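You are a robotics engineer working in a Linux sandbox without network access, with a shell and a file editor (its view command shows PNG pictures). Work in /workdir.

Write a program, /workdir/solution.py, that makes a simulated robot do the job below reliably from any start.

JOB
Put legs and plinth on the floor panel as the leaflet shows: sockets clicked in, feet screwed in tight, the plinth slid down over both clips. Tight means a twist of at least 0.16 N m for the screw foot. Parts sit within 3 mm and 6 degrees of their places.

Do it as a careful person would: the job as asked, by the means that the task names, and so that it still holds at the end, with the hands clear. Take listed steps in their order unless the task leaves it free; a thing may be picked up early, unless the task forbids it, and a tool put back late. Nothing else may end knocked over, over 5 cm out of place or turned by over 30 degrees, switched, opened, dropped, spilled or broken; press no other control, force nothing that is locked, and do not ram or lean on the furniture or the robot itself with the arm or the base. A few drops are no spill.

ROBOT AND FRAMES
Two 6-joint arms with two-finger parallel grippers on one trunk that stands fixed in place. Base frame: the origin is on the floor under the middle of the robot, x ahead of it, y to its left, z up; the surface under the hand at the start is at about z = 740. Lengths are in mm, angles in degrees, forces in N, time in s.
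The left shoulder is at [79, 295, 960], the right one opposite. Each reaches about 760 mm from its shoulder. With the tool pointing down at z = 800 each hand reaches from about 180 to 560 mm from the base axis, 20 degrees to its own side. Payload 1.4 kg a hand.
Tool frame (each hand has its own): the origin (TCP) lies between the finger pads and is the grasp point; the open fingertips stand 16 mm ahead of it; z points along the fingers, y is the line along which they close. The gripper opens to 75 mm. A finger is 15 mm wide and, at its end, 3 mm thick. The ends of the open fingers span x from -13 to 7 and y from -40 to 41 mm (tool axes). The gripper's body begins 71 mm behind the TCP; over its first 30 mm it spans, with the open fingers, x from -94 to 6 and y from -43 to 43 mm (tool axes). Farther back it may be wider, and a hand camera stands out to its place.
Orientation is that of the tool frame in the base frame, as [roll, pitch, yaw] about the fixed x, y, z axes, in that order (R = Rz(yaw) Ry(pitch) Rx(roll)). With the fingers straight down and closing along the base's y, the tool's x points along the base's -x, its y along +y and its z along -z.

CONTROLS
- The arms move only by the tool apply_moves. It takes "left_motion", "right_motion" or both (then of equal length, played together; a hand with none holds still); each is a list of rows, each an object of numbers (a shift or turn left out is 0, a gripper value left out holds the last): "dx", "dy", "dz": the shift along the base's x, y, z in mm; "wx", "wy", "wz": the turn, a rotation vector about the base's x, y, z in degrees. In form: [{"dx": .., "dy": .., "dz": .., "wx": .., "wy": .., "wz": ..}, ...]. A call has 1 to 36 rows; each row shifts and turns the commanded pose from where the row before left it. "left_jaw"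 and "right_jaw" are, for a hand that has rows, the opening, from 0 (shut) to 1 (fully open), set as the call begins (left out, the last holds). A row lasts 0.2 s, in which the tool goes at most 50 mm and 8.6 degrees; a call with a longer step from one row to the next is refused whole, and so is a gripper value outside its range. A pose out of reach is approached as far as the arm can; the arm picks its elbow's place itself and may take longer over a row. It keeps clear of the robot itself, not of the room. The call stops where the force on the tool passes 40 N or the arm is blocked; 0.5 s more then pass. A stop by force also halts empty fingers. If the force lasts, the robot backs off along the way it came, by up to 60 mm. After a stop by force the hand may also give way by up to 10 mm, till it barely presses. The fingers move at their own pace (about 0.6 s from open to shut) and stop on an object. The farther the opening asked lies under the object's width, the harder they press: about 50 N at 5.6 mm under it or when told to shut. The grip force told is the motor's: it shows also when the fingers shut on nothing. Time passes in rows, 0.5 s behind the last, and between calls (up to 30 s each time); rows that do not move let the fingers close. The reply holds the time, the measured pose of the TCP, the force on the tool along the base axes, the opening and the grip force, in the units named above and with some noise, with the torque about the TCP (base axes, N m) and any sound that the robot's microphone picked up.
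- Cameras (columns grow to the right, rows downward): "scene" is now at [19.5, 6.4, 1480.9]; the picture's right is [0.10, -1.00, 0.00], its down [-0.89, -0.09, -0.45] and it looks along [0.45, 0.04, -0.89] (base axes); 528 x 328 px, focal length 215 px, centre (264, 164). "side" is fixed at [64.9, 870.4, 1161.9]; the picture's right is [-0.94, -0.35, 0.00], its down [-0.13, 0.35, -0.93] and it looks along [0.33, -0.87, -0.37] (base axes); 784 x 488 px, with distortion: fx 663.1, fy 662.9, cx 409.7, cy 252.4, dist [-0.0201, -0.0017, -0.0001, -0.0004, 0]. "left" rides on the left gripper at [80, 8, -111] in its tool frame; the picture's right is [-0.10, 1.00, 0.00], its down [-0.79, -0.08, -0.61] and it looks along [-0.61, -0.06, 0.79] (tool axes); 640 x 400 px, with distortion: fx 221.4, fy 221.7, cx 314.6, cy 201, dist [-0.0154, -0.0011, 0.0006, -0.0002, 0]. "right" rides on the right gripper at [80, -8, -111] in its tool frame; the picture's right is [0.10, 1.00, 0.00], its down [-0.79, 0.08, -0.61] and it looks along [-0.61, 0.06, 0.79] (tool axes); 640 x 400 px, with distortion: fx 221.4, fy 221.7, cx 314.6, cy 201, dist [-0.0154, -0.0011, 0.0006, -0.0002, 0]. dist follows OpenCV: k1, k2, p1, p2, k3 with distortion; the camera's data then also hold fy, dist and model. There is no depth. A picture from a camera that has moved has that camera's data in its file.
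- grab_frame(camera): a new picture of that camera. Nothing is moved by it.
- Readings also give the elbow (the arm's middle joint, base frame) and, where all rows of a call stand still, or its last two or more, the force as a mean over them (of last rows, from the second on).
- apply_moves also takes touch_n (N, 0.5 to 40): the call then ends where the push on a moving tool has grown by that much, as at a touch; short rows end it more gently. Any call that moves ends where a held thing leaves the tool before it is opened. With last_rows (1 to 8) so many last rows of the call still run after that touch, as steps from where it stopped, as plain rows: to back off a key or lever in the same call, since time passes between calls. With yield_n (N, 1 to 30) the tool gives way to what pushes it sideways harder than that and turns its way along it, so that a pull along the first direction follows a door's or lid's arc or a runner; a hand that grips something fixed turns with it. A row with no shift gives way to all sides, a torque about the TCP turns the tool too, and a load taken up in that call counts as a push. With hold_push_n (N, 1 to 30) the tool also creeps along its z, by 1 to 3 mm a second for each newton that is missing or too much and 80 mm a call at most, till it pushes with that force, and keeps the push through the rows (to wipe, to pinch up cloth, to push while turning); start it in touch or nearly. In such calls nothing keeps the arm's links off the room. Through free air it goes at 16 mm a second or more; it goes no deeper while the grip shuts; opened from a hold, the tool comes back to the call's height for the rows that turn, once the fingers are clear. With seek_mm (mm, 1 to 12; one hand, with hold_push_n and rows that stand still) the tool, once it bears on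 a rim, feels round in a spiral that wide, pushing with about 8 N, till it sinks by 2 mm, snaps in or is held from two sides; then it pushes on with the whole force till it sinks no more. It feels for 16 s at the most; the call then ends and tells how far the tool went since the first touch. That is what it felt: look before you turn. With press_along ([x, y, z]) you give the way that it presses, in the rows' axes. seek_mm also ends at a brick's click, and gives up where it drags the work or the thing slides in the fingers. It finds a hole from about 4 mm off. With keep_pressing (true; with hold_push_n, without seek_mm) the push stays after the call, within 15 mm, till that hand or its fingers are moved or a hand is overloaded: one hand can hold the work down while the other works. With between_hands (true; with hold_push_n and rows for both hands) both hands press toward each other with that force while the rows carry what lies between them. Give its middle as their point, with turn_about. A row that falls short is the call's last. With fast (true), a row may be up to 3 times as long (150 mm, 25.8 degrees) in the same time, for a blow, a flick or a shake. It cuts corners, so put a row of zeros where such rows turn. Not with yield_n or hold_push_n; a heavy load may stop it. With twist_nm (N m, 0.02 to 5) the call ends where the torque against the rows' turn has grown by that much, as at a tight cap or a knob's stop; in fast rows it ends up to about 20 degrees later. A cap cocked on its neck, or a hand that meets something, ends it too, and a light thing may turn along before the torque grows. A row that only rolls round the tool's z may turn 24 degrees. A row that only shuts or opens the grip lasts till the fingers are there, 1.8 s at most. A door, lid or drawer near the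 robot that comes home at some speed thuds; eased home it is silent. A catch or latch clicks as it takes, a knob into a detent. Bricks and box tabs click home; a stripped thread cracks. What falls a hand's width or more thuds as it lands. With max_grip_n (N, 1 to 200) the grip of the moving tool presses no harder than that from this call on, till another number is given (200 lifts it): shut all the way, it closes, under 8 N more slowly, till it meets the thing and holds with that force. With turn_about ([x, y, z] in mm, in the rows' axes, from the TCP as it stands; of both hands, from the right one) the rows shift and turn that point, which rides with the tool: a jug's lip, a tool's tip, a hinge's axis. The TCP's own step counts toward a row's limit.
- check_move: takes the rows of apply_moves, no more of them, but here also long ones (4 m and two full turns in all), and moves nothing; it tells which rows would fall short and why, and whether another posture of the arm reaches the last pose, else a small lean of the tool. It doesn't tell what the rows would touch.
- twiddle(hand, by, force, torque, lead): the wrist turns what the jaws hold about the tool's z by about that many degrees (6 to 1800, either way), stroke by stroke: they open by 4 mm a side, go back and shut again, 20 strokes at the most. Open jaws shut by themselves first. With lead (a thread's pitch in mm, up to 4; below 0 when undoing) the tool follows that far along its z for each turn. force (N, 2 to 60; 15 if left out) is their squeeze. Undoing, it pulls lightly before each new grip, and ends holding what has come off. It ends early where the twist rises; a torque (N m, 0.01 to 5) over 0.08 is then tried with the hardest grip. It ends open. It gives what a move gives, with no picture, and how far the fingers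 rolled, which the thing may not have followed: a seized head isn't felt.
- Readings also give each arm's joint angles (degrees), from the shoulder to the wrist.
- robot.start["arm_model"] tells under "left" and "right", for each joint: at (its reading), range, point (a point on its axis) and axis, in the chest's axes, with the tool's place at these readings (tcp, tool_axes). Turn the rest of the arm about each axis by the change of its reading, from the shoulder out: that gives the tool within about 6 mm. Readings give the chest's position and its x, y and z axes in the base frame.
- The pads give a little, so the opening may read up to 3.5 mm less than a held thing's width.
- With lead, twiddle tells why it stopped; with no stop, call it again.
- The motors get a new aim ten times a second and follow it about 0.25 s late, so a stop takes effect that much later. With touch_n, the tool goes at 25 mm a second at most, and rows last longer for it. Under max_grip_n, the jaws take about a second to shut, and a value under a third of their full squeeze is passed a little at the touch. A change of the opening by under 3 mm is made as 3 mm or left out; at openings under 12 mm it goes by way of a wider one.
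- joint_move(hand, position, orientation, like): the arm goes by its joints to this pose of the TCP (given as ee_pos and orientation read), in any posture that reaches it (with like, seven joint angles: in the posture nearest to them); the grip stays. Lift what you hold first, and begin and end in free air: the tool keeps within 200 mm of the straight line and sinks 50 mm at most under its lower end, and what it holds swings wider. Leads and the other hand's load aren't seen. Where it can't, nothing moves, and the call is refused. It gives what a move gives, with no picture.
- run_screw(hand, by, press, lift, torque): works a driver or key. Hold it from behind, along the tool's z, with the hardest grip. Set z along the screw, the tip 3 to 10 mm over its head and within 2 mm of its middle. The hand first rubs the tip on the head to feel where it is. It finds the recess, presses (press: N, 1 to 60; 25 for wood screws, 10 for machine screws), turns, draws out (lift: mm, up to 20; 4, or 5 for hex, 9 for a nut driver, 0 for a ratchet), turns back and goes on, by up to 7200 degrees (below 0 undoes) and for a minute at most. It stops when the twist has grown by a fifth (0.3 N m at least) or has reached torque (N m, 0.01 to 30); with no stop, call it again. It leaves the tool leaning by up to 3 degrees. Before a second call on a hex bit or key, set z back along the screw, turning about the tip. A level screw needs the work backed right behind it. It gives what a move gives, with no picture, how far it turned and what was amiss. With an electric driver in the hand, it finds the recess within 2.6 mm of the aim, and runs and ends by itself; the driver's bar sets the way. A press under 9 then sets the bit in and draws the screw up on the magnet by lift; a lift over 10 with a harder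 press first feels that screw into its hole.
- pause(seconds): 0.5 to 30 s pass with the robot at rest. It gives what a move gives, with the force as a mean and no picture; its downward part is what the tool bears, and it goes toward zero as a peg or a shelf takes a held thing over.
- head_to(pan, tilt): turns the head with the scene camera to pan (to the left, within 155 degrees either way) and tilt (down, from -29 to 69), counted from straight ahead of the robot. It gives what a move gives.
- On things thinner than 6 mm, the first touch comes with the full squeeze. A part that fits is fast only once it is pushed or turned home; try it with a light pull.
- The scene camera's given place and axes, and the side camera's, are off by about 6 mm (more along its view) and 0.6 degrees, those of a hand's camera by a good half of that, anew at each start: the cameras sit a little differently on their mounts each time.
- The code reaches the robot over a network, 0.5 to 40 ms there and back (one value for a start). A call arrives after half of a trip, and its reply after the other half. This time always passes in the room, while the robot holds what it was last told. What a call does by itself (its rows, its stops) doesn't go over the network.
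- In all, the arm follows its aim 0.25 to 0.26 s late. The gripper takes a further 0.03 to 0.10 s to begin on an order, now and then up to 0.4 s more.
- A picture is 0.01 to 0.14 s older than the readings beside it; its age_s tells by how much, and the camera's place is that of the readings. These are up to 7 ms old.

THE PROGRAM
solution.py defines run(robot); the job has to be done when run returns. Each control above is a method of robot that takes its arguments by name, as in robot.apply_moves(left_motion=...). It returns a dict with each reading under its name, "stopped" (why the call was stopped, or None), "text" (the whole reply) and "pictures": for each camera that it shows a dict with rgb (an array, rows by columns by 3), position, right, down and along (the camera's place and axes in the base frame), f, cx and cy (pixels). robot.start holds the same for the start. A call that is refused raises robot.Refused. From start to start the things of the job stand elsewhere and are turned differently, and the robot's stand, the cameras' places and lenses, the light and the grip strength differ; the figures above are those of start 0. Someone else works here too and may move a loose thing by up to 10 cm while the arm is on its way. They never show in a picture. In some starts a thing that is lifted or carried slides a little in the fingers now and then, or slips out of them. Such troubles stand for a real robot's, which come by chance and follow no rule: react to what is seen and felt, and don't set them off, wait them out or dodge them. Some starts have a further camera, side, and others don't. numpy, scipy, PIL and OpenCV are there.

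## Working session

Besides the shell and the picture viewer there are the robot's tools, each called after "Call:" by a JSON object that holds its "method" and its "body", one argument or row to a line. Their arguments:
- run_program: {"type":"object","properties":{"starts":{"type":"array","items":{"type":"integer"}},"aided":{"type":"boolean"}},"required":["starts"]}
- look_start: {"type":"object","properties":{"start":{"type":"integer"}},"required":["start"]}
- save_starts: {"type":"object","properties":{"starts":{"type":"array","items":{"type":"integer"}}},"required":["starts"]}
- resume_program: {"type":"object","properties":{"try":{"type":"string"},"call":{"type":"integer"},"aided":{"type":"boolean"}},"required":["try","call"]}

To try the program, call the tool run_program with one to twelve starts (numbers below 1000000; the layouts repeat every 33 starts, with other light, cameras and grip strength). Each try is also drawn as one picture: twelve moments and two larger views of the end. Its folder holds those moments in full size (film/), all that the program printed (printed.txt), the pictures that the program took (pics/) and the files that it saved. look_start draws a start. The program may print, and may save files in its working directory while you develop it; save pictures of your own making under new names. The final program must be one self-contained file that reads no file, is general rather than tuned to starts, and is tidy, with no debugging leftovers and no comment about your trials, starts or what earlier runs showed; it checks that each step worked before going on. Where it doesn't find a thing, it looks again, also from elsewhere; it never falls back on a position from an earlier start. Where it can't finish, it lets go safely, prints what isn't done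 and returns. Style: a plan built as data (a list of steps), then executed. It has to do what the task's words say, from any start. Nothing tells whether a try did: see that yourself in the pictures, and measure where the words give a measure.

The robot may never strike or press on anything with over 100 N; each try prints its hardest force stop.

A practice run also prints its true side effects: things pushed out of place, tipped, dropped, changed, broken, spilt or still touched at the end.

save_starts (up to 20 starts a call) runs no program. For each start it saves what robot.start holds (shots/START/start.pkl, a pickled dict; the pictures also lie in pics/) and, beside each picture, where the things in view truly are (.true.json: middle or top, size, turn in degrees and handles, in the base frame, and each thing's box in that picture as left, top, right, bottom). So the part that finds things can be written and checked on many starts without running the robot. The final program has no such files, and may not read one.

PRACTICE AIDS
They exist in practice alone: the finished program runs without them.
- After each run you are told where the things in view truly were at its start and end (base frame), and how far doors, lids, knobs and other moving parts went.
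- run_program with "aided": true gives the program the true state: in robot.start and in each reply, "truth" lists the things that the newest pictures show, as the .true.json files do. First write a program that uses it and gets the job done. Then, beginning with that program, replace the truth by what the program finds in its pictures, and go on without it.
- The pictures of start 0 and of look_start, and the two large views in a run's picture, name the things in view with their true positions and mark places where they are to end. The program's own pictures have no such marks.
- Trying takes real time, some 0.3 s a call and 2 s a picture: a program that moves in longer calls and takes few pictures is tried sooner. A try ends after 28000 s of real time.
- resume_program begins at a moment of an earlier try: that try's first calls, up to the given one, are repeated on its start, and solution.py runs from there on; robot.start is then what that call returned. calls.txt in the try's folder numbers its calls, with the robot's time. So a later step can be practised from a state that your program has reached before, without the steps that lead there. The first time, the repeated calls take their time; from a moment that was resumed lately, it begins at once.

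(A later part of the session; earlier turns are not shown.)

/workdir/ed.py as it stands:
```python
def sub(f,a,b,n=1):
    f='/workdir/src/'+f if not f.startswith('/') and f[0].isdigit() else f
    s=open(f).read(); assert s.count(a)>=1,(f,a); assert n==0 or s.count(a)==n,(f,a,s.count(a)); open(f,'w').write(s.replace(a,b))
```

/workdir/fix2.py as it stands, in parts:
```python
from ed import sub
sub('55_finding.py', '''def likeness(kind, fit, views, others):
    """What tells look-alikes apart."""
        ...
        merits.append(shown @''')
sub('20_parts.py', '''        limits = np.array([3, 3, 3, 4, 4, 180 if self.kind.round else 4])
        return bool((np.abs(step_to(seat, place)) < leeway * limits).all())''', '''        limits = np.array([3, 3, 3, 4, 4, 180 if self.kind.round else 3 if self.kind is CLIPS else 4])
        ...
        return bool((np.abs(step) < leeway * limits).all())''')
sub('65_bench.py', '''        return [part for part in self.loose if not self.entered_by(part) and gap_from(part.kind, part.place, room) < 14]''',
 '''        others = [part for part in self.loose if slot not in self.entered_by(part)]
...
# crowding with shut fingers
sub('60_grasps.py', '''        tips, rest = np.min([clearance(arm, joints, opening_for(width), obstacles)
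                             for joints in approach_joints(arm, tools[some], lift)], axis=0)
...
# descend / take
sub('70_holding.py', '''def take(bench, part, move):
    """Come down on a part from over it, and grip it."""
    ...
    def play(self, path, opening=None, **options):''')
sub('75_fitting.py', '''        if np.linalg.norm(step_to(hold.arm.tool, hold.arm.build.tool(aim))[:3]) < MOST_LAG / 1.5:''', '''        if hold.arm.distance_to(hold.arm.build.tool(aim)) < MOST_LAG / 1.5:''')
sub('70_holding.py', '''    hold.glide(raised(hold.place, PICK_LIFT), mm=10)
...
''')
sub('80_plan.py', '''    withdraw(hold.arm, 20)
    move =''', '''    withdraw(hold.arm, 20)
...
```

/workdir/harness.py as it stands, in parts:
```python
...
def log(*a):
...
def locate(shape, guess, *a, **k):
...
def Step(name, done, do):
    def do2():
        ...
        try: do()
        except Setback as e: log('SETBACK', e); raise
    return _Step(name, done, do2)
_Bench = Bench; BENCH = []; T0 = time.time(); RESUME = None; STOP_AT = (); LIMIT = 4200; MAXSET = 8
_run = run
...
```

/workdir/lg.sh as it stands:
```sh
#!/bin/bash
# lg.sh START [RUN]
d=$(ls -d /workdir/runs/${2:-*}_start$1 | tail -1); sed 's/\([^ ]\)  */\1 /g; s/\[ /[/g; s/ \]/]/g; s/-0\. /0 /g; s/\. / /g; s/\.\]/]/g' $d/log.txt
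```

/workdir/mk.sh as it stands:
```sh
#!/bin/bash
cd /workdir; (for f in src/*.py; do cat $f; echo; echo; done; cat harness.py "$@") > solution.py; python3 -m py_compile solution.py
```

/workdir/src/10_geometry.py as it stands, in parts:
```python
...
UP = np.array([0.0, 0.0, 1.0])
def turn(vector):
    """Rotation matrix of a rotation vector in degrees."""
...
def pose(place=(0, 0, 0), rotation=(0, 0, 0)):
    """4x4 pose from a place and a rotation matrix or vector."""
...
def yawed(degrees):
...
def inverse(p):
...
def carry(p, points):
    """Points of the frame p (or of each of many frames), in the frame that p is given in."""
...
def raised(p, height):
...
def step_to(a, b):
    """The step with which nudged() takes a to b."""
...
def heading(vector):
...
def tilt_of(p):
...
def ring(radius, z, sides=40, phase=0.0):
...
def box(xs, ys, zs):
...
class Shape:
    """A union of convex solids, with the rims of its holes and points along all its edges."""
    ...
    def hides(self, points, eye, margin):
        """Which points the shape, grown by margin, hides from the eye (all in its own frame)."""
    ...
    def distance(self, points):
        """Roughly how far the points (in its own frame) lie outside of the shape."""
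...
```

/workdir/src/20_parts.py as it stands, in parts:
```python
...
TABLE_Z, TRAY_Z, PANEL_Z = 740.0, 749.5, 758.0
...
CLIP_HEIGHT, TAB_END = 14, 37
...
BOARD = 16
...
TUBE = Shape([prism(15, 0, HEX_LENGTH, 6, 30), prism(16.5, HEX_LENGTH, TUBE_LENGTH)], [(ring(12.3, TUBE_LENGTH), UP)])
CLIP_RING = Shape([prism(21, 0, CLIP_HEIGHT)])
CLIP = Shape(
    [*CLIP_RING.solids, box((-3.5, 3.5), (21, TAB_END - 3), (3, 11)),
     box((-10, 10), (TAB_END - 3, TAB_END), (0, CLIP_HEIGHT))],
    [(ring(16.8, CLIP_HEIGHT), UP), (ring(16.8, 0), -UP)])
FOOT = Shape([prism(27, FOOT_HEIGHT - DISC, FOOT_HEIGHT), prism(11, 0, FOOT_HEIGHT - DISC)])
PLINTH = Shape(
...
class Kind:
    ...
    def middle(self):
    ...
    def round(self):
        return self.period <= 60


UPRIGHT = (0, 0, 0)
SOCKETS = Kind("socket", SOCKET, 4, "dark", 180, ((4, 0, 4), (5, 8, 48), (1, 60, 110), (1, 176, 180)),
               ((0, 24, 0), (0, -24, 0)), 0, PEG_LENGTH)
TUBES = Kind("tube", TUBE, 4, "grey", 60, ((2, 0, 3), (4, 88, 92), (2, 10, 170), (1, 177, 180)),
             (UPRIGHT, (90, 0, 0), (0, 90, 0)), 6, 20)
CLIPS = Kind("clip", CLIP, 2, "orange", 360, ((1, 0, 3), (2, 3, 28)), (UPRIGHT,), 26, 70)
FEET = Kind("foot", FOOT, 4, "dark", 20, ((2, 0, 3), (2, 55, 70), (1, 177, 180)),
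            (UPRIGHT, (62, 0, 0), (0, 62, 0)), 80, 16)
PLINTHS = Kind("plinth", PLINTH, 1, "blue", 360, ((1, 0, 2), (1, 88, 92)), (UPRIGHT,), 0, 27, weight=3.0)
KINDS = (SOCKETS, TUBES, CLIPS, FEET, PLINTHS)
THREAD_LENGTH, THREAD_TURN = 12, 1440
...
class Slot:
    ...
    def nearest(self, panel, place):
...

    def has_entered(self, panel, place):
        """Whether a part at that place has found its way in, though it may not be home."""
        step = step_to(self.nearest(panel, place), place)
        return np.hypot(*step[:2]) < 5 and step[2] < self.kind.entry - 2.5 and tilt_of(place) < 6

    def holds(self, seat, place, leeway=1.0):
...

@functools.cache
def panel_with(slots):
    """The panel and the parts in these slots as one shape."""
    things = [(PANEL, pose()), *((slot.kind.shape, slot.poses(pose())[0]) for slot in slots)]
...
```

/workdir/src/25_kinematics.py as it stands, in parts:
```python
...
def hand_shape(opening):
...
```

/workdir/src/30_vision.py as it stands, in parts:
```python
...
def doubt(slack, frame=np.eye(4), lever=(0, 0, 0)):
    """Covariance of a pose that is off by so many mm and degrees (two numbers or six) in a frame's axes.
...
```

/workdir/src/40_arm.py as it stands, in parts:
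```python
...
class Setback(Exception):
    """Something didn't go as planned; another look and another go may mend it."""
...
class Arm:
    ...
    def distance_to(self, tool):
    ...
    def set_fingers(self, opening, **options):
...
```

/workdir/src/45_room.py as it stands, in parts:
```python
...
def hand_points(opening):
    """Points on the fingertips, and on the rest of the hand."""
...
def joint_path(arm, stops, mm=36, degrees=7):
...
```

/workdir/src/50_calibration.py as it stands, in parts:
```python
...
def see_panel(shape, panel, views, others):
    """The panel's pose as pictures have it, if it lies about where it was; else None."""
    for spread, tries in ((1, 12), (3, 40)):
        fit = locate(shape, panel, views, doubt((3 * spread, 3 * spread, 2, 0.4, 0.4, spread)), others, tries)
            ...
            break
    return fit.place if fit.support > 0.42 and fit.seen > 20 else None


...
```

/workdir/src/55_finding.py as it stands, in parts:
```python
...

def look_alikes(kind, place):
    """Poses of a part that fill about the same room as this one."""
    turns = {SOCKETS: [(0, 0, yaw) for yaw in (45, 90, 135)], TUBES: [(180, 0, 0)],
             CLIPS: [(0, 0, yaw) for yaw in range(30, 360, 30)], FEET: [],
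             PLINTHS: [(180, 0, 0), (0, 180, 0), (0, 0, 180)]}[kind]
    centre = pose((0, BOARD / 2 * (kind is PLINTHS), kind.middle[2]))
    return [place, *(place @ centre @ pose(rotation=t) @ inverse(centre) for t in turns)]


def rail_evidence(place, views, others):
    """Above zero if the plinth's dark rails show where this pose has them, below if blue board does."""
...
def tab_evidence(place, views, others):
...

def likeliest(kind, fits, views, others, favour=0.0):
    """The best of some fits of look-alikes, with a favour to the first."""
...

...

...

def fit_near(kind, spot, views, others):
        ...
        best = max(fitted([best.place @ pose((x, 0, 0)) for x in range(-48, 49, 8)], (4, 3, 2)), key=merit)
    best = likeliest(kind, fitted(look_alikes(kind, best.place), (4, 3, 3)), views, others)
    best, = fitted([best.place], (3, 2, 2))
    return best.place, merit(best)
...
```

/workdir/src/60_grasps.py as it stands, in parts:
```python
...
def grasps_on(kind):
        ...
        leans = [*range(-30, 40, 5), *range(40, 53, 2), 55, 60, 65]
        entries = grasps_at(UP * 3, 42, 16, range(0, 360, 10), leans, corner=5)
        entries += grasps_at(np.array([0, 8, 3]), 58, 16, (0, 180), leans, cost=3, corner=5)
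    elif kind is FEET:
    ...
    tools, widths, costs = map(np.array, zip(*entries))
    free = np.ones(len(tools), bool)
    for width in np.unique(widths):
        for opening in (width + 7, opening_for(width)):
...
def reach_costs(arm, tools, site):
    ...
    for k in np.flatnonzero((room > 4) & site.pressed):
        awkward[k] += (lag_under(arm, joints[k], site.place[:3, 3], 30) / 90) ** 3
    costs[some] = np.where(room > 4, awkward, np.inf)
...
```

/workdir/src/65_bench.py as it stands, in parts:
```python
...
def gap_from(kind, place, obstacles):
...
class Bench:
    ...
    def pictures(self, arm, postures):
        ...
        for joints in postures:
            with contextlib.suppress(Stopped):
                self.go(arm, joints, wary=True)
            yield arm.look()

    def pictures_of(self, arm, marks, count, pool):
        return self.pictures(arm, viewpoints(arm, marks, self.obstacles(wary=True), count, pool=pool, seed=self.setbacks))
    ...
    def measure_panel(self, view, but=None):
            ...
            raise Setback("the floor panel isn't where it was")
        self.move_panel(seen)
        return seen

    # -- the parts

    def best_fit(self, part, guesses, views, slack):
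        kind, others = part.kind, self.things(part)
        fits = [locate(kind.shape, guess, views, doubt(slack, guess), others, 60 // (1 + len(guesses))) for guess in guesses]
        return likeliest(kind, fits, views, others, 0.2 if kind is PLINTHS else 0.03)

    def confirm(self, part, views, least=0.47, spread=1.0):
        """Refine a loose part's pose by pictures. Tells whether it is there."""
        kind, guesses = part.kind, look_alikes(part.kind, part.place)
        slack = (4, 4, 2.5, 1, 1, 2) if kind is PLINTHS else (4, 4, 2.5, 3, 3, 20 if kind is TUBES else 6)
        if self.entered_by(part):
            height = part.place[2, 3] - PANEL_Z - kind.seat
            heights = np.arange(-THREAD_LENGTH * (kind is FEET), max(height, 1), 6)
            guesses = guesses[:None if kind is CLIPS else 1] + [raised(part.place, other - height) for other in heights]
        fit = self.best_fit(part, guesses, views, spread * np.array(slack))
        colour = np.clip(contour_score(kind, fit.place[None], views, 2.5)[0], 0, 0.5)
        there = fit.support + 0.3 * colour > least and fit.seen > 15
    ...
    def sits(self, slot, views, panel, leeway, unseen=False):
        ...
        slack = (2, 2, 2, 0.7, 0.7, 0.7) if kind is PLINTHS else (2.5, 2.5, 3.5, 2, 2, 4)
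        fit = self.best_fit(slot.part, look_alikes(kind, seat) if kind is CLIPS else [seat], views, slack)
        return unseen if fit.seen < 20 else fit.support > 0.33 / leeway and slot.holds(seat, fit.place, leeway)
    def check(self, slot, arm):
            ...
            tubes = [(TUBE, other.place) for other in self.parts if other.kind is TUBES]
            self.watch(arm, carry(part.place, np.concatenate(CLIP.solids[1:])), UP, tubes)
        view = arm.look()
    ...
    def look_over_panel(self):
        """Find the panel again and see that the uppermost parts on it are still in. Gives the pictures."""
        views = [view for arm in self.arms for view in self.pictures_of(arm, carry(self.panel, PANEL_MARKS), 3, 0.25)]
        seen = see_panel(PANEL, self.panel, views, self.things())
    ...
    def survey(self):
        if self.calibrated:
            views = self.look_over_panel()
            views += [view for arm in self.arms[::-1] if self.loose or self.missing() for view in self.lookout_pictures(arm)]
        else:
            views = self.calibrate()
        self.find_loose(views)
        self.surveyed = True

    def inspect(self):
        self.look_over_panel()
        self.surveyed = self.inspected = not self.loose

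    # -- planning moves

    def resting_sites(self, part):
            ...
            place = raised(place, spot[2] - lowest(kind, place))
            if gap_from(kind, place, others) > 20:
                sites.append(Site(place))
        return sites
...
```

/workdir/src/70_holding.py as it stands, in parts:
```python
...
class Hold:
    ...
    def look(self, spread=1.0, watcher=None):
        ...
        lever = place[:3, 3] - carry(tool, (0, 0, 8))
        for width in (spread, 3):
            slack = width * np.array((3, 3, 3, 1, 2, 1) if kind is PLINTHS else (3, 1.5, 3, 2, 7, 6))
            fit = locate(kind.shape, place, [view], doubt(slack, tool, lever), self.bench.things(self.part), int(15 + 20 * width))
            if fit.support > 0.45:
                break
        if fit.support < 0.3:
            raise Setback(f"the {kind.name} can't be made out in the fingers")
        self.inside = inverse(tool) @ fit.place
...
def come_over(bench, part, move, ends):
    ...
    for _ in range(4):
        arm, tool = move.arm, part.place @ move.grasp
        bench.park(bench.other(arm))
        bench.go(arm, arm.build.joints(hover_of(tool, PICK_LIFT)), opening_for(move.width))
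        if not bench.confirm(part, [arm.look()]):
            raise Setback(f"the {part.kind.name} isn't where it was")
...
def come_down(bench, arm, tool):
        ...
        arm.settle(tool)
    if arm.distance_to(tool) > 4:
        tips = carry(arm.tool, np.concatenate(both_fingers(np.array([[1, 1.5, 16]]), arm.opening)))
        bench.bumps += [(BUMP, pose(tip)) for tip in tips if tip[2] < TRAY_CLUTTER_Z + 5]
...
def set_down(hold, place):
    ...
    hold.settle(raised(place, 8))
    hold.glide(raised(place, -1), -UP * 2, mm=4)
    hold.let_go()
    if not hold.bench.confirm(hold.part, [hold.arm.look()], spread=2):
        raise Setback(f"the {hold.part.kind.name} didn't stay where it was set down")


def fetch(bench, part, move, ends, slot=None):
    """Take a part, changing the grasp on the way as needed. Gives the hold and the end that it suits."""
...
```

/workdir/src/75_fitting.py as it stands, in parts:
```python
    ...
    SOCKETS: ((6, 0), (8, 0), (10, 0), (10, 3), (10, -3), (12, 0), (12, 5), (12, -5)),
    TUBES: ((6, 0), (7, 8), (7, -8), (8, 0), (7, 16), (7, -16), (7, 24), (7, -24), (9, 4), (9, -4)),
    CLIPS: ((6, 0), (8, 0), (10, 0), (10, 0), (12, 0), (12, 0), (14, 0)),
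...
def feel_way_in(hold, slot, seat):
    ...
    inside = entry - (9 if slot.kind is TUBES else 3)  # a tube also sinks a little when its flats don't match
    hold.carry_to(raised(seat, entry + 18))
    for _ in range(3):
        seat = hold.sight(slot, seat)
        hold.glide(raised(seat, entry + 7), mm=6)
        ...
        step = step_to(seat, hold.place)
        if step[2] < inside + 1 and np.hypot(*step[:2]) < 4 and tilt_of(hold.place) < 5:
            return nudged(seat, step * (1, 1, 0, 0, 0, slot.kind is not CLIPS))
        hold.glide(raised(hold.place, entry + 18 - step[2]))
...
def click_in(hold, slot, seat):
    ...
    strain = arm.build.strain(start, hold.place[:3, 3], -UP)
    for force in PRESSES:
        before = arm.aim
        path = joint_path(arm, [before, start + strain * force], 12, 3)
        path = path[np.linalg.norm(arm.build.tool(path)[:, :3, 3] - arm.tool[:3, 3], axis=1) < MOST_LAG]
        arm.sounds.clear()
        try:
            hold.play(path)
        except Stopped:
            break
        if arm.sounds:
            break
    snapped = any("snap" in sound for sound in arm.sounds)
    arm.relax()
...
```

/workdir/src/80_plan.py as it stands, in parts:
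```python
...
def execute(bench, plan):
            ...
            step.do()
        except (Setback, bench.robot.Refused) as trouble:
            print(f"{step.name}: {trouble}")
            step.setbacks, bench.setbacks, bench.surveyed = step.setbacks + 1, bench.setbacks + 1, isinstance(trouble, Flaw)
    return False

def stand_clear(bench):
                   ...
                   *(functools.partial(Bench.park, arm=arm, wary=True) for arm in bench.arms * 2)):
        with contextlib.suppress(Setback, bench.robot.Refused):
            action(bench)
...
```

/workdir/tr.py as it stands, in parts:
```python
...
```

```bash
cd /workdir && cat dbg.py dev.py t1.py t2.py; ls runs | tail -30; ./lg.sh 15 032 | grep -n -B12 -A12 "isn't where it was" | cut -c1-220 | head -80
```

```text
import sys,os,glob,pickle,json
sys.path.insert(0,'/workdir')
import dev
from dev import *
import types
sys.modules.setdefault('solution',S)
class U(pickle.Unpickler):
    def persistent_load(s,n): return None if n=='robot' else getattr(S,n)
    def find_class(s,m,n): return getattr(S,n) if hasattr(S,n) and not m.startswith('numpy') else super().find_class(m,n)
def rundir(start,run='*'): return sorted(glob.glob(f'/workdir/runs/{run}_start{start}'))[-1].split('/')[-1]
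def bench_at(run,n):
    cps=sorted(int(f.split('cp')[-1][:-4]) for f in glob.glob(f'/workdir/runs/{run}/cp*.pkl'))
    c=[k for k in cps if k<=n][-1]; return U(open(f'/workdir/runs/{run}/cp{c}.pkl','rb')).load()
def views(run,bench,lo=0,hi=10**9):
    st=pickle.load(open(f'/workdir/runs/{run}/views.pkl','rb')); N=[n for n,c in piclist(run) if c in('left','right')]
    N=N[len(N)-len(st['views']):]; V={}
    for (h,n,q,o),k in zip(st['views'],N):
        if lo<=n<=hi:
            v=View(picture(run,k,h)); v.joints,v.opening,v.arm,v.n,v.k=q,o,bench.arms[h=='right'],n,k; V[n]=v.arm.place_camera(v)
    return V
def full(v,items,others=(),scale=1.5,gamma=.7):
    im=(255*(v.image[...,::-1]/255)**gamma).clip(0,255).astype(np.uint8); im=cv2.resize(im,None,fx=scale,fy=scale,interpolation=cv2.INTER_CUBIC)
    for s,T in items:
        for p in v.project(carry(T,s.points[v.open_edges(s,T,[o for o in others if o[1] is not T])])): cv2.circle(im,tuple(np.round((p+.5)*scale-.5).astype(int)),1,(0,0,255),-1)
    return np.ascontiguousarray(im[::-1,::-1])
import glob,pickle,sys,json,time,warnings
def load(upto='99'):
    g={'__name__':'sol'};import types;m=types.ModuleType('sol');sys.modules['sol']=m
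    for f in sorted(glob.glob('/workdir/src/*.py')):
        if f.split('/')[-1][:2]<=upto: exec(compile(open(f).read(),f,'exec'),m.__dict__)
    return m
S=load();globals().update({k:v for k,v in S.__dict__.items() if not k.startswith('__')})
import numpy as np,cv2
np.set_printoptions(precision=2,suppress=True,linewidth=170)
from mos import mos
def draw(v,items,scale=3,pad=25,others=(),gamma=.7,size=None):
    uv=np.concatenate([v.project(carry(T,s.points[v.open_edges(s,T,others)])) for s,T in items])
    if len(uv)==0: return np.zeros((50,50,3),np.uint8)
    a=np.maximum(uv.min(0)-pad,0).astype(int);b=(uv.max(0)+pad).astype(int)
    im=(255*(v.image[a[1]:b[1],a[0]:b[0],::-1]/255)**gamma).clip(0,255).astype(np.uint8)
    if size: scale=size/max(im.shape[:2])
    im=cv2.resize(im,None,fx=scale,fy=scale,interpolation=cv2.INTER_CUBIC)
    for p in ((uv-a+.5)*scale-.5): cv2.circle(im,(int(round(p[0])),int(round(p[1]))),1 if scale>2 else 0,(0,0,255),-1)
    return np.ascontiguousarray(im[::-1,::-1]) if v.image.shape[1]==640 else im
def picture(run,n,cam):
    d=json.load(open(f'/workdir/runs/{run}/pics/{n:03d}_{cam}.json'));d['rgb']=cv2.imread(f'/workdir/runs/{run}/pics/{n:03d}_{cam}.png')[...,::-1];return d
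def load_run(run):
    import tr
    st=pickle.load(open(f'/workdir/runs/{run}/state.pkl','rb'))
    arms=[Arm.__new__(Arm),Arm.__new__(Arm)]
    for k,(a,n,s) in enumerate(zip(arms,('left','right'),(1,-1))):
        a.name,a.side=n,s;a.build=Build(s,st['mounts'][k],np.resize(np.r_[np.split(st['values'][:-3],2)[k],0,0,0,0],21))
    V=[]
    N=[n for n,c in piclist(run) if c in('left','right')]
    if len(N)>len(st['views']): N=N[-len(st['views']):] if st['views'] else []
    for (h,_,q,o),n in zip(st['views'],N):
        v=View(picture(run,n,h));v.joints,v.opening,v.arm,v.n=q,o,arms[h=='right'],n;V.append(v.arm.place_camera(v))
    return arms,st,V
def piclist(run): return sorted((int(f.split('/')[-1].split('_')[0]),f.split('_')[-1][:-4]) for f in glob.glob(f'/workdir/runs/{run}/pics/*.png') if '/000_' not in f)
def more_views(run,arms,opening=75):
    V=[]
    for n,c in piclist(run):
        if c in('left','right'):
            a=arms[c=='right'];v=View(picture(run,n,c));v.joints=read_joints(a.side,v.stated@inverse(a.build.stated_mount));v.opening,v.arm,v.n=opening,a,n;V.append(a.place_camera(v))
    return V
def near(V,p,d=330): return [v for v in V if np.linalg.norm(v.camera[:3,3]-p)<d and v.inside(v.project(np.array(p,float))) and not v.hidden(np.array([p],float))[0]]
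from dbg import *
run='032_start0'; b=bench_at(run,206); V=views(run,b,206,520); arm=b.arms[0]
def show(v,shape,T,others=(),size=420):
    ch=v.open_edges(shape,T,others); f,s,J,ac,w=v.match_edges(shape,T,ch,2,np.zeros(2))
    uv=v.project(carry(T,shape.points[ch])); a=np.maximum(uv.min(0)-20,0).astype(int); e=(uv.max(0)+20).astype(int)
    im=(255*(v.image[a[1]:e[1],a[0]:e[0],::-1]/255)**.8).clip(0,255).astype(np.uint8); sc=size/max(im.shape[:2])
    im=cv2.resize(im,None,fx=sc,fy=sc,interpolation=cv2.INTER_CUBIC); im2=im.copy()
    for p,k in zip((uv-a+.5)*sc-.5,s*np.exp(-(f/.8)**2)): cv2.circle(im2,(int(p[0]),int(p[1])),1,(0,int(255*min(1,k*1.5)),int(255*(1-min(1,k*1.5)))),-1)
    return [np.ascontiguousarray(x[::-1,::-1]) for x in (im,im2)]
if __name__=='__main__':
    ims=[]
    T=pose((405.1,227.9,748.1),(0,0,110)); f=locate(TUBE,T,[V[208]],doubt((3,3))); print(f.support); ims+=show(V[208],TUBE,f.place)
    T=raised(f.place,35); f=locate(TUBE,T,[V[214]],doubt((3,3))); print(f.support,step_to(T,f.place)); ims+=show(V[214],TUBE,f.place)
    b2=bench_at(run,477); T=b2.loose[[p.kind for p in b2.loose].index(TUBES)].place
    for n in (439,479): f=locate(TUBE,T,[V[n]],doubt((3,3))); print(f.support); ims+=show(V[n],TUBE,f.place)
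    mos(ims,4)
from t1 import *
run='032_start15'; b=bench_at(run,542); V=views(run,b,543,556); print(list(V))
v=V[552]; marks=tuple(s for s in b.slots if s.kind in (SOCKETS,TUBES) and s.part); sh=panel_with(marks)
for sp,tr in ((1,12),(3,40)):
    f=locate(sh,b.panel,[v],doubt((3*sp,3*sp,2,.4,.4,sp)),[],tr); print(f.support,f.seen,step_to(b.panel,f.place))
mos([full(v,[],scale=1),full(v,[(sh,f.place)],scale=1)],2)
025_start8
025_start9
026_start13
026_start14
026_start15
026_start16
026_start17
026_start19
026_start20
026_start23
026_start24
026_start28
026_start29
026_start30
027_start32
028_start32
030_start0
030_start13
030_start2
030_start4
030_start5
030_start8
031_start0
032_start0
032_start13
032_start15
032_start23
032_start24
032_start7
032_start8
325- sight #536 0.66/122[0 0 0 0 0 0] P0.55/768[-1 0 1 0 0 0] P0.55/767[-1 0 1 0 0 0] e[1.4 -1.7 11 0.2 0.4 0] F[2.2 -1.5 -0.7]
326- work_down #537 True e[1.5 0.1 -1.2 0 -0.3 -0.1] F[1.2 -0.2 -0.2] (7s)
327- sits #542 True tube 3 P0.57/813[2 1 1 0 0 0] 0.77/107[0 0 -2 1 0 0] TRUE d[4 4 1] y-35 t0
328-== put in tube 4 #542 t=1075.7 real=1440
329-put_in( tube 4 ) #542
330- plan_move #542 Move(12.6 left w33 at goal [-57 -53 -81] <[323.7 -100.3 764] y145 t0> last)
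331- plan_move #542 Move(12.6 left w33 at goal [-57 -53 -81] <[323.7 -100.3 764] y145 t0> last)
332- choose_part #542 tube<[262.8 475.4 755.9] y3 t91> Move(12.6 left w33 at goal [-57 -53 -81] <[323.7 -100.3 764] y145 t0> last)
333- confirm #544 True tube<[262.5 474.8 756.8] y3 t90> 0.39/126[0 -1 1 0 1 0] 0.25/121[0 0 1 -1 16 -1] TRUE d[5 6 -0] y3 t90
334- take #548 o31.9 e[0.5 -0.8 -1.2 -0.2 0.2 0.2] tool [-17 16 92]
335- lift_off #550 0.57/121[1 -2 2 -2 0 1] TRUE d[6 6 0] y4 t90
336- plan_move #550 Move(4.4 left w33 at goal [-58 -54 -81] <[323.7 -100.3 764] y145 t0> last)
337:SETBACK the floor panel isn't where it was
338-== find the panel and the parts #553 t=1101.5 real=1467
339-free_hands( ) #553
340- plan_move #556 Move(5.0 left w33 at goal [-22 -70 -31] <[346.9 3.2 758] y-155 t0> last)
341- set_down( <[346.9 3.2 758] y-155 t0> ) #556
342-  confirm #567 True tube<[349.9 -0.7 761.2] y-154 t1> P0.37/139[-2 -7 1 0 0 1] 0.67/123[0 0 0 0 0 0] 0.69/115[0 -3 1 0 0 1] 0.38/131[-2 0 0 -2 -2 -4] TRUE d[6 1 3] y-94 t0
343-sits #580 True tube 3 P0.74/1266[-1 0 0 0 0 0] 0.70/272[0 0 -1 0 0 0] TRUE d[4 4 -1] y-34 t1
344-sits #580 True tube 2 0.62/301[0 0 -1 0 0 0] TRUE d[4 4 0] y26 t0
345-sits #580 True tube 1 0.53/232[1 0 -1 0 1 0] TRUE d[3 4 -1] y-157 t1
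346-sits #580 True socket 4 0.64/821[-1 -1 4 -1 -3 0] TRUE d[5 5 -3] y-95 t4
347-confirm #605 True foot<[400.2 -230.2 749.4] y-168 t1> 0.74/397[0 0 1 0 1 -1] TRUE d[4 5 -1] y-90 t0
348-confirm #605 True foot<[313.8 -230.1 749.2] y161 t0> 0.74/383[0 0 0 -1 0 0] TRUE d[4 5 -1] y-90 t0
349-confirm #605 True clip<[488 -232.9 748.7] y-90 t0> 0.59/529[-1 0 0 -1 0 5] 0.60/527[0 0 0 0 0 0] 0.60/517[0 0 0 -1 0 -2] 0.64/532[0 0 0 0 0 4] TRUE d[4 4 -0] y90 t0
```

```bash
cd /workdir && sed -i 's/V\[552\]/V[553]/' t2.py && python3 t2.py
```

```text
[544, 550, 553]
0.3983725225193108 122.79368847166944 [-4.56 -0.86  1.44  0.17 -0.03  0.52]
0.37163295045960626 139.06134468452498 [-1.93 -7.02  1.44 -0.17 -0.09  1.37]
```

View /workdir/v/a.png

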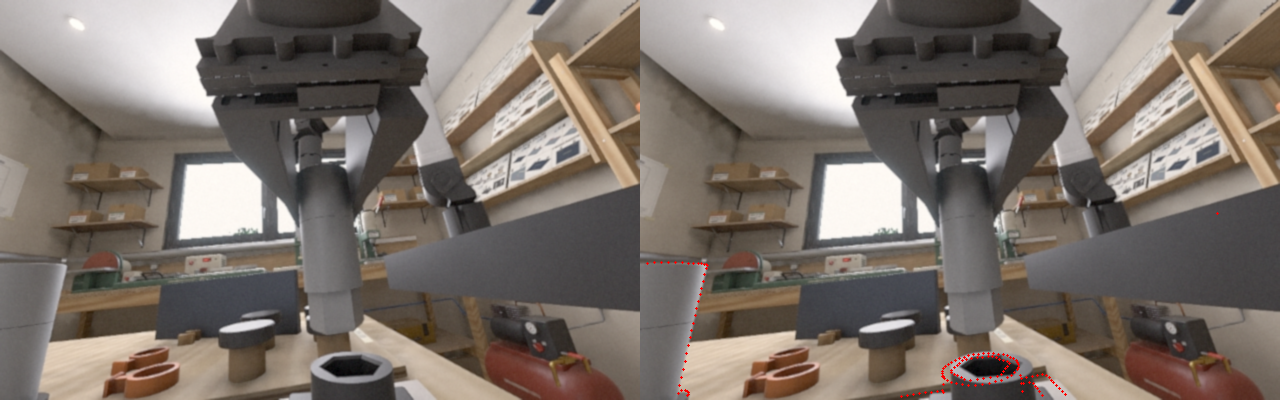

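```bash
cd /workdir && cat > e1.py <<'EOF'
from ed import sub
# 1 pressing
sub('75_fitting.py','''        arm.sounds.clear()
        try:
            hold.play(path)
        except Stopped:
            break
        if arm.sounds:
            break
''','''        with contextlib.suppress(Stopped):
            hold.play(np.r_[[arm.aim], path])
        if arm.sounds or arm.astray or not len(path):
            break
''')
sub('75_fitting.py','''    for force in PRESSES:
        before = arm.aim
        path = joint_path(arm, [before, start + strain * force], 12, 3)
''','''    arm.sounds.clear()
    for force in PRESSES:
        path = joint_path(arm, [arm.aim, start + strain * force], 12, 3)
''')
sub('75_fitting.py','''        with contextlib.suppress(Stopped):
            hold.play(np.r_[[arm.aim], path])
        if arm.sounds or arm.astray or not len(path):
            break
''','''        if arm.sounds or not len(path):
            break
        try:
            hold.play(path)
        except Stopped:
            break
''')
sub('60_grasps.py','30) / 90) ** 3','30) / 95) ** 4')
sub('80_plan.py','''        except (Setback, bench.robot.Refused) as trouble:
            print(f"{step.name}: {trouble}")
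            step.setbacks, bench.setbacks, bench.surveyed = step.setbacks + 1, bench.setbacks + 1, isinstance(trouble, Flaw)
''','''        except Exception as trouble:
            print(f"{step.name}: {trouble}")
            step.setbacks, bench.setbacks = step.setbacks + 1, bench.setbacks + 1
            bench.surveyed = isinstance(trouble, Flaw)
''')
sub('80_plan.py','with contextlib.suppress(Setback, bench.robot.Refused):','with contextlib.suppress(Exception):')
sub('harness.py',"        except Setback as e: log('SETBACK', e); raise\n","        except Setback as e: log('SETBACK', e); raise\n        except Exception: log('CRASH', traceback.format_exc()); raise\n")
# 2 resting
sub('65_bench.py','''            if gap_from(kind, place, others) > 20:
''','''            overhang = np.abs(carry(inverse(self.panel) @ place, kind.shape.corners)[:, :2]).max() - 150
            if gap_from(kind, place, others) > 20 and (overhang < 15 or spot[2] == TABLE_Z):
''')
sub('70_holding.py','''    hold.glide(raised(place, -1), -UP * 2, mm=4)
    hold.let_go()
''','''    hold.glide(raised(place, -1), -UP * 2, mm=4)
    if hold.height_over(place) > 4:
        hold.glide(raised(place, -1), -UP * 6, mm=4)
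    if hold.height_over(place) > 6:
        raise Setback(f"something is under the {hold.part.kind.name}")
    hold.let_go()
''')
sub('20_parts.py','((1, 0, 2), (1, 88, 92)), (UPRIGHT,), 0, 27','((3, 0, 2), (3, 88, 92), (1, 5, 85)), (UPRIGHT,), 0, 27')
sub('65_bench.py','''        """Find the panel again and see that the uppermost parts on it are still in. Gives the pictures."""
''','''        """Find the panel again. Gives the pictures."""
''')
sub('65_bench.py','''        self.move_panel(seen)
        for index, slot in reversed(list(enumerate(self.slots))):
            upper = [later for later in self.slots[index + 1:] if later.part and later.spot == slot.spot]
            hung = slot.kind is CLIPS and self.plinth_slot.part
            if slot.done and not upper and not self.sits(slot, views, seen, 6 if hung else 2, unseen=True):
                for undone in (slot, self.plinth_slot) if hung else (slot,):
                    self.unseat(undone)
        return views
''','''        self.move_panel(seen)
        return views

    def all_still_in(self, views):
        """Whether the uppermost parts on the panel sit as they should. Any that doesn't counts as loose again."""
        count = len(self.loose)
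        for index, slot in reversed(list(enumerate(self.slots))):
            upper = [later for later in self.slots[index + 1:] if later.part and later.spot == slot.spot]
            hung = slot.kind is CLIPS and self.plinth_slot.part
            if slot.done and not upper and not self.sits(slot, views, self.panel, 6 if hung else 2, unseen=True):
                for undone in (slot, self.plinth_slot) if hung else (slot,):
                    self.unseat(undone)
        return len(self.loose) == count
''')
sub('65_bench.py','''        if self.calibrated:
            views = self.look_over_panel()
            views += [view for arm in self.arms[::-1] if self.loose or self.missing() for view in self.lookout_pictures(arm)]
        else:
            views = self.calibrate()
        self.find_loose(views)
        self.surveyed = True

    def inspect(self):
        self.look_over_panel()
        self.surveyed = self.inspected = not self.loose
''','''        if self.calibrated:
            near = self.look_over_panel()
            views = near + [view for arm in self.arms[::-1] for view in self.lookout_pictures(arm)]
        else:
            views = near = self.calibrate()
        self.find_loose(views)
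        if not self.all_still_in(near):
            self.find_loose(views)
        self.surveyed = True

    def inspect(self):
        self.surveyed = self.inspected = self.all_still_in(self.look_over_panel())
''')
# 3 looking at what is held
sub('70_holding.py','''        for width in (spread, 3):
            slack = width * np.array((3, 3, 3, 1, 2, 1) if kind is PLINTHS else (3, 1.5, 3, 2, 7, 6))
            fit = locate(kind.shape, place, [view], doubt(slack, tool, lever), self.bench.things(self.part), int(15 + 20 * width))
            if fit.support > 0.45:
                break
        if fit.support < 0.3:
''','''        slack = np.array((3, 3, 3, 1, 2, 1) if kind is PLINTHS else (3, 1.5, 3, 2, 7, 6))
        others = self.bench.things(self.part)

        def fitted(guess, width, tries):
            return locate(kind.shape, guess, [view], doubt(width * slack, tool, lever), others, tries)

        fit = fitted(place, spread, int(15 + 20 * spread))
        rivals = [fitted(raised(fit.place, -slide), 0.7, 3) for slide in (6, 12, 18, 24)]
        rivals += [fitted(guess, 0.7, 3) for guess in turned_alikes(kind, fit.place, [view], others)]
        if fit.support < 0.45:
            rivals += [fitted(place, 3, 75), *(fitted(raised(place, -slide), 1, 15) for slide in (10, 20))]
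        fit = likeliest(kind, [fit, *(rival for rival in rivals if rival.support > 0.42)], [view], others, 0.05)
        if fit.support < 0.3:
''')
sub('55_finding.py','''def look_alikes(kind, place):
    """Poses of a part that fill about the same room as this one."""
    turns = {SOCKETS: [(0, 0, yaw) for yaw in (45, 90, 135)], TUBES: [(180, 0, 0)],
             CLIPS: [(0, 0, yaw) for yaw in range(30, 360, 30)], FEET: [],
             PLINTHS: [(180, 0, 0), (0, 180, 0), (0, 0, 180)]}[kind]
    centre = pose((0, BOARD / 2 * (kind is PLINTHS), kind.middle[2]))
    return [place, *(place @ centre @ pose(rotation=t) @ inverse(centre) for t in turns)]


''','')
sub('55_finding.py','''def likeliest(''','''def turned_alikes(kind, place, views, others):
    """Poses that differ from this one by a turn about the part's axis, which its outline hardly shows."""
    yaws = {SOCKETS: (45, 90, 135), TUBES: (-20, 20)}.get(kind, ())
    if kind is CLIPS:
        evidence = np.array([tab_evidence(place @ yawed(yaw), views, others) for yaw in range(0, 360, 8)])
        peaks = np.flatnonzero(evidence == ndimage.maximum_filter1d(evidence, 5, mode="wrap"))
        yaws = 8 * peaks[np.argsort(-evidence[peaks])[:3]]
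    return [place @ yawed(yaw) for yaw in yaws]


def look_alikes(kind, place, views, others):
    """Other poses of a part that fill about the same room as this one."""
    flips = {TUBES: [(180, 0, 0)], PLINTHS: [(180, 0, 0), (0, 180, 0), (0, 0, 180)]}.get(kind, ())
    centre = pose((0, BOARD / 2 * (kind is PLINTHS), kind.middle[2]))
    flipped = [place @ centre @ pose(rotation=flip) @ inverse(centre) for flip in flips]
    return flipped + turned_alikes(kind, place, views, others)


def likeliest(''')
sub('55_finding.py','''    best = likeliest(kind, fitted(look_alikes(kind, best.place), (4, 3, 3)), views, others)
''','''    best = likeliest(kind, fitted([best.place, *look_alikes(kind, best.place, views, others)], (4, 3, 3)), views, others)
''')
sub('65_bench.py','''    def best_fit(self, part, guesses, views, slack):
        kind, others = part.kind, self.things(part)
        fits = [locate(kind.shape, guess, views, doubt(slack, guess), others, 60 // (1 + len(guesses))) for guess in guesses]
        return likeliest(kind, fits, views, others, 0.2 if kind is PLINTHS else 0.03)

    def confirm(self, part, views, least=0.47, spread=1.0):
        """Refine a loose part's pose by pictures. Tells whether it is there."""
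        kind, guesses = part.kind, look_alikes(part.kind, part.place)
''','''    def best_fit(self, part, guesses, views, slack, alikes):
        """The best fit about the guesses; with alikes, also about what looks like the first."""
        kind, others = part.kind, self.things(part)

        def fitted(starts, tries):
            return [locate(kind.shape, start, views, doubt(slack, start), others, tries) for start in starts]

        fits = fitted(guesses[:1], 30)
        fits += fitted(guesses[1:] + (look_alikes(kind, fits[0].place, views, others) if alikes else []), 8)
        return likeliest(kind, fits, views, others, 0.2 if kind is PLINTHS else 0.03)

    def confirm(self, part, views, least=0.43, spread=1.0):
        """Refine a loose part's pose by pictures. Tells whether it is there."""
        kind, guesses, entered = part.kind, [part.place], self.entered_by(part)
''')
sub('65_bench.py','''        if self.entered_by(part):
            height = part.place[2, 3] - PANEL_Z - kind.seat
            heights = np.arange(-THREAD_LENGTH * (kind is FEET), max(height, 1), 6)
            guesses = guesses[:None if kind is CLIPS else 1] + [raised(part.place, other - height) for other in heights]
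        fit = self.best_fit(part, guesses, views, spread * np.array(slack))
''','''        if entered:
            height = part.place[2, 3] - PANEL_Z - kind.seat
            heights = np.arange(-THREAD_LENGTH * (kind is FEET), max(height, 1), 6)
            guesses += [raised(part.place, other - height) for other in heights]
        fit = self.best_fit(part, guesses, views, spread * np.array(slack), kind is CLIPS or not entered)
''')
sub('65_bench.py','fit = self.best_fit(slot.part, look_alikes(kind, seat) if kind is CLIPS else [seat], views, slack)','fit = self.best_fit(slot.part, [seat], views, slack, kind is CLIPS)')
# 4 feeling
sub('75_fitting.py','TUBES: ((6, 0), (7, 8), (7, -8), (8, 0), (7, 16), (7, -16), (7, 24), (7, -24), (9, 4), (9, -4)),','TUBES: ((6, 0), (7, 8), (7, -8), (8, 0), (7, 16), (7, -16), (7, 24), (7, -24), (7, -32), (9, -12), (9, 4), (9, 20)),')
sub('75_fitting.py','''        if step[2] < inside + 1 and np.hypot(*step[:2]) < 4 and tilt_of(hold.place) < 5:
''','''        if step[2] < inside + 1 and np.hypot(*step[:2]) < play and tilt_of(hold.place) < play + 1:
''')
sub('75_fitting.py','''    hold.carry_to(raised(seat, entry + 18))
    for _ in range(3):
''','''    play = 4.5 if slot.kind is SOCKETS else 7
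    hold.carry_to(raised(seat, entry + 18))
    for _ in range(3):
''')
sub('20_parts.py','return np.hypot(*step[:2]) < 5 and step[2] < self.kind.entry - 2.5 and tilt_of(place) < 6','''play = 5 if self.kind in (SOCKETS, PLINTHS) else 7
        return np.hypot(*step[:2]) < play and step[2] < self.kind.entry - 2.5 and tilt_of(place) < play + 1''')
sub('20_parts.py','''    def has_entered(self, panel, place):
        """Whether a part at that place has found its way in, though it may not be home."""
        step = step_to(self.nearest(panel, place), place)
        play = 5 if self.kind in (SOCKETS, PLINTHS) else 7
        return np.hypot(*step[:2]) < play and step[2] < self.kind.entry - 2.5 and tilt_of(place) < play + 1''','''    def has_entered(self, panel, place):
        """Whether a part at that place has found its way in, though it may not be home."""
        step = step_to(self.nearest(panel, place), place)
        return step[2] < self.kind.entry - 2.5 and self.kind.in_line(step)''')
sub('20_parts.py','''        return self.period <= 60
''','''        return self.period <= 60

    def in_line(self, step):
        """Whether a part that is this step away from its seat can be inside of what takes it."""
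        play = 4.5 if self in (SOCKETS, PLINTHS) else 7
        return np.hypot(*step[:2]) < play and np.hypot(*step[3:5]) < play + 1
''')
sub('75_fitting.py','''    play = 4.5 if slot.kind is SOCKETS else 7
''','')
sub('75_fitting.py','''step[2] < inside + 1 and np.hypot(*step[:2]) < play and tilt_of(hold.place) < play + 1:''','''step[2] < inside + 1 and slot.kind.in_line(step):''')
# 6 come_down
sub('70_holding.py','''    if arm.distance_to(tool) > 4:
''','''    miss = arm.tool[:3, 3] - tool[:3, 3]
    if np.hypot(*miss[:2]) > 4 or miss[2] > 4:
''')
sub('70_holding.py','''    arm, tool = move.arm, part.place @ move.grasp
    come_down(bench, arm, tool)
    arm.set_fingers(0, max_grip_n=200)
''','''    arm = move.arm
    come_down(bench, arm, part.place @ move.grasp)
    tool = arm.tool
    arm.set_fingers(0, max_grip_n=200)
''')
# 7 little of the panel in view
sub('50_calibration.py','''    """The panel's pose as pictures have it, if it lies about where it was; else None."""
''','''    """The panel's pose as pictures have it, or as it was if they show too little. None: it isn't about there."""
''')
sub('50_calibration.py','''    return fit.place if fit.support > 0.42 and fit.seen > 20 else None
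''','''    if fit.support > 0.42 and fit.seen > 20:
        return fit.place
    return panel if fit.seen < 200 else None
''')
EOF
python3 e1.py && python3 lint.py; grep -n "look_alikes" src/*.py *.py | grep -v "^e1\|solution" | cut -c1-150
```

```text
unused []
long lines 2 lines 2266
src/55_finding.py:144:def look_alikes(kind, place, views, others):
src/55_finding.py:191:    best = likeliest(kind, fitted([best.place, *look_alikes(kind, best.place, views, others)], (4, 3, 3)), views, others)
src/65_bench.py:170:        fits += fitted(guesses[1:] + (look_alikes(kind, fits[0].place, views, others) if alikes else []), 8)
fix2.py:25:    best = fitted(look_alikes(kind, best.place), (4, 3, 3), lambda fit: likeness(kind, fit, views, others))
fix2.py:33:    best = likeliest(kind, fitted(look_alikes(kind, best.place), (4, 3, 3)), views, others)
fix2.py:71:        kind, guesses = part.kind, look_alikes(part.kind, part.place)
fix2.py:88:        fit = self.best_fit(slot.part, look_alikes(kind, seat) if kind is CLIPS else [seat], views, slack)
```

```bash
cd /workdir && cat > e2.py <<'EOF'
from ed import sub
sub('20_parts.py','''CLIP = Shape(
    [*CLIP_RING.solids, box((-3.5, 3.5), (21, TAB_END - 3), (3, 11)),
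     box((-10, 10), (TAB_END - 3, TAB_END), (0, CLIP_HEIGHT))],
    [(ring(16.8, CLIP_HEIGHT), UP), (ring(16.8, 0), -UP)])
''','''CLIP_TAB = Shape([box((-3.5, 3.5), (21, TAB_END - 3), (3, 11)),
                  box((-10, 10), (TAB_END - 3, TAB_END), (0, CLIP_HEIGHT))])
CLIP = Shape([*CLIP_RING.solids, *CLIP_TAB.solids], [(ring(16.8, CLIP_HEIGHT), UP), (ring(16.8, 0), -UP)])
''')
sub('65_bench.py','carry(part.place, np.concatenate(CLIP.solids[1:]))','carry(part.place, CLIP_TAB.corners)')
sub('60_grasps.py','''@functools.cache
def grasps_on(kind):
''','''def tab_cost(tool):
    """What speaks against a grasp on a clip's ring: a finger that would brush the tab, or a tab out of sight."""
    tips = np.concatenate([hand_points(opening)[0] for opening in (42, 52, 62)])
    if CLIP_TAB.distance(carry(tool, tips)).min() < 4:
        return np.inf
    eye = np.array([80.0, 0, -111])
    hidden = hand_shape(42).hides(carry(inverse(tool), CLIP_TAB.corners), eye, 1)
    hidden |= TUBE.hides(CLIP_TAB.corners + UP * 20, carry(tool, eye) + UP * 20, 1)
    return 2.5 * hidden.mean()


@functools.cache
def grasps_on(kind):
''')
sub('60_grasps.py','''        entries = grasps_at(UP * 3, 42, 16, range(0, 360, 10), leans, corner=5)
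''','''        entries = [(tool, width, cost + tab_cost(tool))
                   for tool, width, cost in grasps_at(UP * 3, 42, 16, range(0, 360, 10), leans, corner=5)]
''')
sub('60_grasps.py','''    free = np.ones(len(tools), bool)
''','''    free = np.isfinite(costs)
''')
EOF
python3 e2.py && cat > t3.py <<'EOF'
from dev import *
g=grasps_on(CLIPS)
import collections
for pitch in (0,20,40,50):
    row=[]
    for t,w,c in zip(g.tools,g.widths,g.costs):
        p=np.degrees(np.arccos(-t[2,2])); yaw=round(heading(t[:,1])-90)%360
        fw=t[:2,2]@turn(UP*yaw)[:2,0]
        if abs(p-pitch)<.5 and fw>=-1e-6: row.append(f'{yaw}{"w" if w>50 else ""}:{c:.1f}')
    print(pitch,' '.join(row))
EOF
python3 t3.py; cat pl.py | head -40; cat pe.py | head -30
```

```text
0 60:2.7 70:2.7 80:2.7 90:2.7 100:2.7 110:2.7 120:2.7 220:0.2 230:0.2 240:0.2 250:0.2 260:0.2 270:0.2 280:0.2 290:0.2 300:0.2 310:0.2 320:0.2 0w:3.2 180w:3.2
20 40:3.0 50:3.0 60:3.0 70:3.0 80:3.0 90:3.0 100:3.0 110:3.0 120:3.0 130:3.0 140:3.0 230:0.5 240:0.5 250:0.5 260:0.5 270:0.5 280:0.5 290:0.5 300:0.5 310:0.5 0w:3.5 180w:3.5
40 30:3.0 40:3.2 50:3.7 60:3.7 70:3.4 80:3.7 90:3.7 100:3.7 110:3.4 120:3.7 130:3.7 140:3.2 150:3.0 240:1.2 250:1.2 260:1.2 270:1.2 280:1.2 290:1.2 300:1.2 0w:4.2 180w:4.2
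50 30:3.4 40:3.4 50:4.0 60:4.0 70:3.4 80:4.0 90:4.0 100:4.0 110:3.4 120:4.0 130:4.0 140:3.4 150:3.4 240:1.5 250:1.5 260:1.5 270:1.5 280:1.5 290:1.5 300:1.5 0w:4.5 180w:4.5
from pe import *
def tiltpose(kind,t,off,rng):
    """pose from truth for things the finder lacks"""
    R=turn(UP*(t['yaw']+180*(kind in (CLIPS,PLINTHS))))@turn((t['tilt'],0,0) if kind is not SOCKETS else (0,t['tilt'],0))
    return pose(np.array(t['centre'])+off-R@kind.middle,R)
def setup(s):
    b,V,T,off=data(s); K={k.name:k for k in KINDS}
    b.loose=[Part(K[n],p) for n,p,m in pickle.load(open(f'v/found{s}.pkl','rb')) if m>.7]
    for a in b.arms: a.joints=a.aim=posture(a,*PARKING)
    return b
def sim(s):
    t0=time.time(); b=setup(s); out=[]
    first,*so=sorted(b.slots[:4],key=lambda sl:sl.poses(b.panel)[0][0,3])
    def chain(part,move,ends):
        txt=''
        for k in range(4):
            tool=part.place@move.grasp
            txt+=f'{move.arm.name[0]}{move.cost:.0f}'+('' if move.last else '>'); part.place=move.goal
            if move.last: return txt
            move=b.plan_move(part,ends)
            if move is None: return txt+'NONE'
        return txt+'LOOP'
    for slot in [first]+so+b.slots[4:]:
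        try:
            for p in b.in_the_way(slot):
                ends=b.resting_sites(p); m=b.plan_move(p,ends,False); out.append('aside:'+(chain(p,m,ends) if m else 'NONE'))
            part,move,ends=choose_part(b,slot); out.append(slot.name.replace('the ','')[0]+':'+chain(part,move,ends)); b.loose.remove(part); slot.part=part
            if slot.kind is SOCKETS:
                tool=part.place@move.grasp
                if move.last: out[-1]+=f'(lag{lag_under(move.arm,move.arm.build.joints(tool),part.place[:3,3],30):.0f})'
            if slot is first and b.panel[0,3]>PANEL_WITHIN:
                goal=shifted(part.place,(PANEL_DRAWN_TO-b.panel[0,3],0,0)); m=b.plan_move(part,[Site(goal,PICK_LIFT,True)],False); out.append('draw:'+(f'{m.arm.name[0]}{m.cost:.0f}' if m else 'NONE')); b.move_panel(shifted(b.panel,(PANEL_DRAWN_TO-b.panel[0,3],0,0)))
            if slot.kind is FEET:
                st=choose_stroke(b,slot); out[-1]+=f'[{st.arm.name[0]}{st.pitch},{st.first-st.last}]'
        except Setback as e:
            out.append(f'\n     FAIL {slot.name}: {e} '+str([(centre_of(p).round().tolist(),round(tilt_of(p.place))) for p in b.loose if p.kind is slot.kind])+'\n    ')
            c=[p for p in b.loose if p.kind is slot.kind]
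            if c: b.loose.remove(c[0]); slot.part=c[0]; c[0].place=slot.poses(b.panel)[0]
    return f'{s} x{b.panel[0,3]:.0f} ({time.time()-t0:.0f}s) '+' '.join(out)
if __name__=='__main__':
import os; os.environ['OMP_NUM_THREADS']='1'; os.environ['OPENBLAS_NUM_THREADS']='1'
from dbg import *
import tr,multiprocessing as mp
cv2.setNumThreads(1)
DS={int(d.split('start')[1]):d.split('/')[-1] for p in('024','025','026') for d in glob.glob(f'/workdir/runs/{p}_start*') if int(d.split('start')[1])<33}
def data(s):
    run=DS[s]; cps=sorted(int(f.split('cp')[-1][:-4]) for f in glob.glob(f'/workdir/runs/{run}/cp*.pkl'))
    b=bench_at(run,cps[1]); V=list(views(run,b,0,cps[1]).values())[:28]; b.loose=[]
    b.leaflet=find_leaflet(View(picture(run,[n for n,c in piclist(run) if c=='scene'][0],'scene')),b.panel)
    T=tr.truth(s); off=b.panel[:3,3]-[*[t for t in T if 'panel' in t['name']][0]['centre'][:2],758]
    return b,V,[t for t in T if 'panel' not in t['name']],off
def compare(s,found,T,off):
    out=[];used=set()
    for merit,fit in found:
        kind=fit.kind
        m=carry(fit.place,kind.middle)-off; c=[(np.linalg.norm(m-t['centre']),k) for k,t in enumerate(T) if t['name'].endswith(kind.name)]
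        d,k=min(c); t=T[k]; tl=tilt_of(fit.place); dy=wrapped(heading(fit.place[:,0])-t['yaw']-180*(kind in(CLIPS,PLINTHS)),360 if kind in(CLIPS,PLINTHS) else 180) if not kind.round and t['tilt']<50 else 0
        if d<25: used.add(k)
        bad=d>7.5 or abs(tl-t['tilt'])>7 or abs(dy)>9
        out.append((bad,f"{'FALSE' if d>=25 else 'BAD' if bad else 'ok'} {kind.name} {m.round()} d{(m-t['centre']).round()} tilt {tl:.0f}/{t['tilt']} dy{dy:.0f} m{merit:.2f}",merit))
    out+=[(True,f"MISSED {t['name']} {t['centre']} t{t['tilt']}",9) for k,t in enumerate(T) if k not in used]
    return out
def one(s):
    t=time.time(); b,V,T,off=data(s)
    found=find_parts(b.missing(),V,b.panel,b.leaflet,[]); o=compare(s,found,T,off)
    pickle.dump([(f.kind.name,f.place,m) for m,f in found],open(f'v/found{s}.pkl','wb'))
    return f'{s} ({time.time()-t:.0f}s) weak {np.array(sorted(m for bad,_,m in o if not bad and m<.97))}'+''.join('\n   '+x for bad,x,_ in o if bad)
if __name__=='__main__':
    for r in mp.Pool(2).imap(one,[int(a) for a in sys.argv[1:]] or sorted(DS)): print(r,flush=True)
```

```bash
cd /workdir && time python3 pe.py 4 7 11 13 23 24 9 10 2>&1 | cut -c1-200
```

```text
4 (40s) weak [0.91]
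7 (50s) weak []
   BAD socket [437. 349. 767.] d[0. 0. 0.] tilt 39/23 dy1 m0.77
11 (32s) weak [0.92]
13 (35s) weak [0.84 0.94]
23 (48s) weak [0.86]
24 (39s) weak [0.96]
9 (50s) weak [0.93]
   BAD clip [ 669. -268.  756.] d[-1. -2.  3.] tilt 36/17 dy-45 m0.92
10 (40s) weak []
real	2m50.688s
user	5m25.863s
sys	0m2.528s
```

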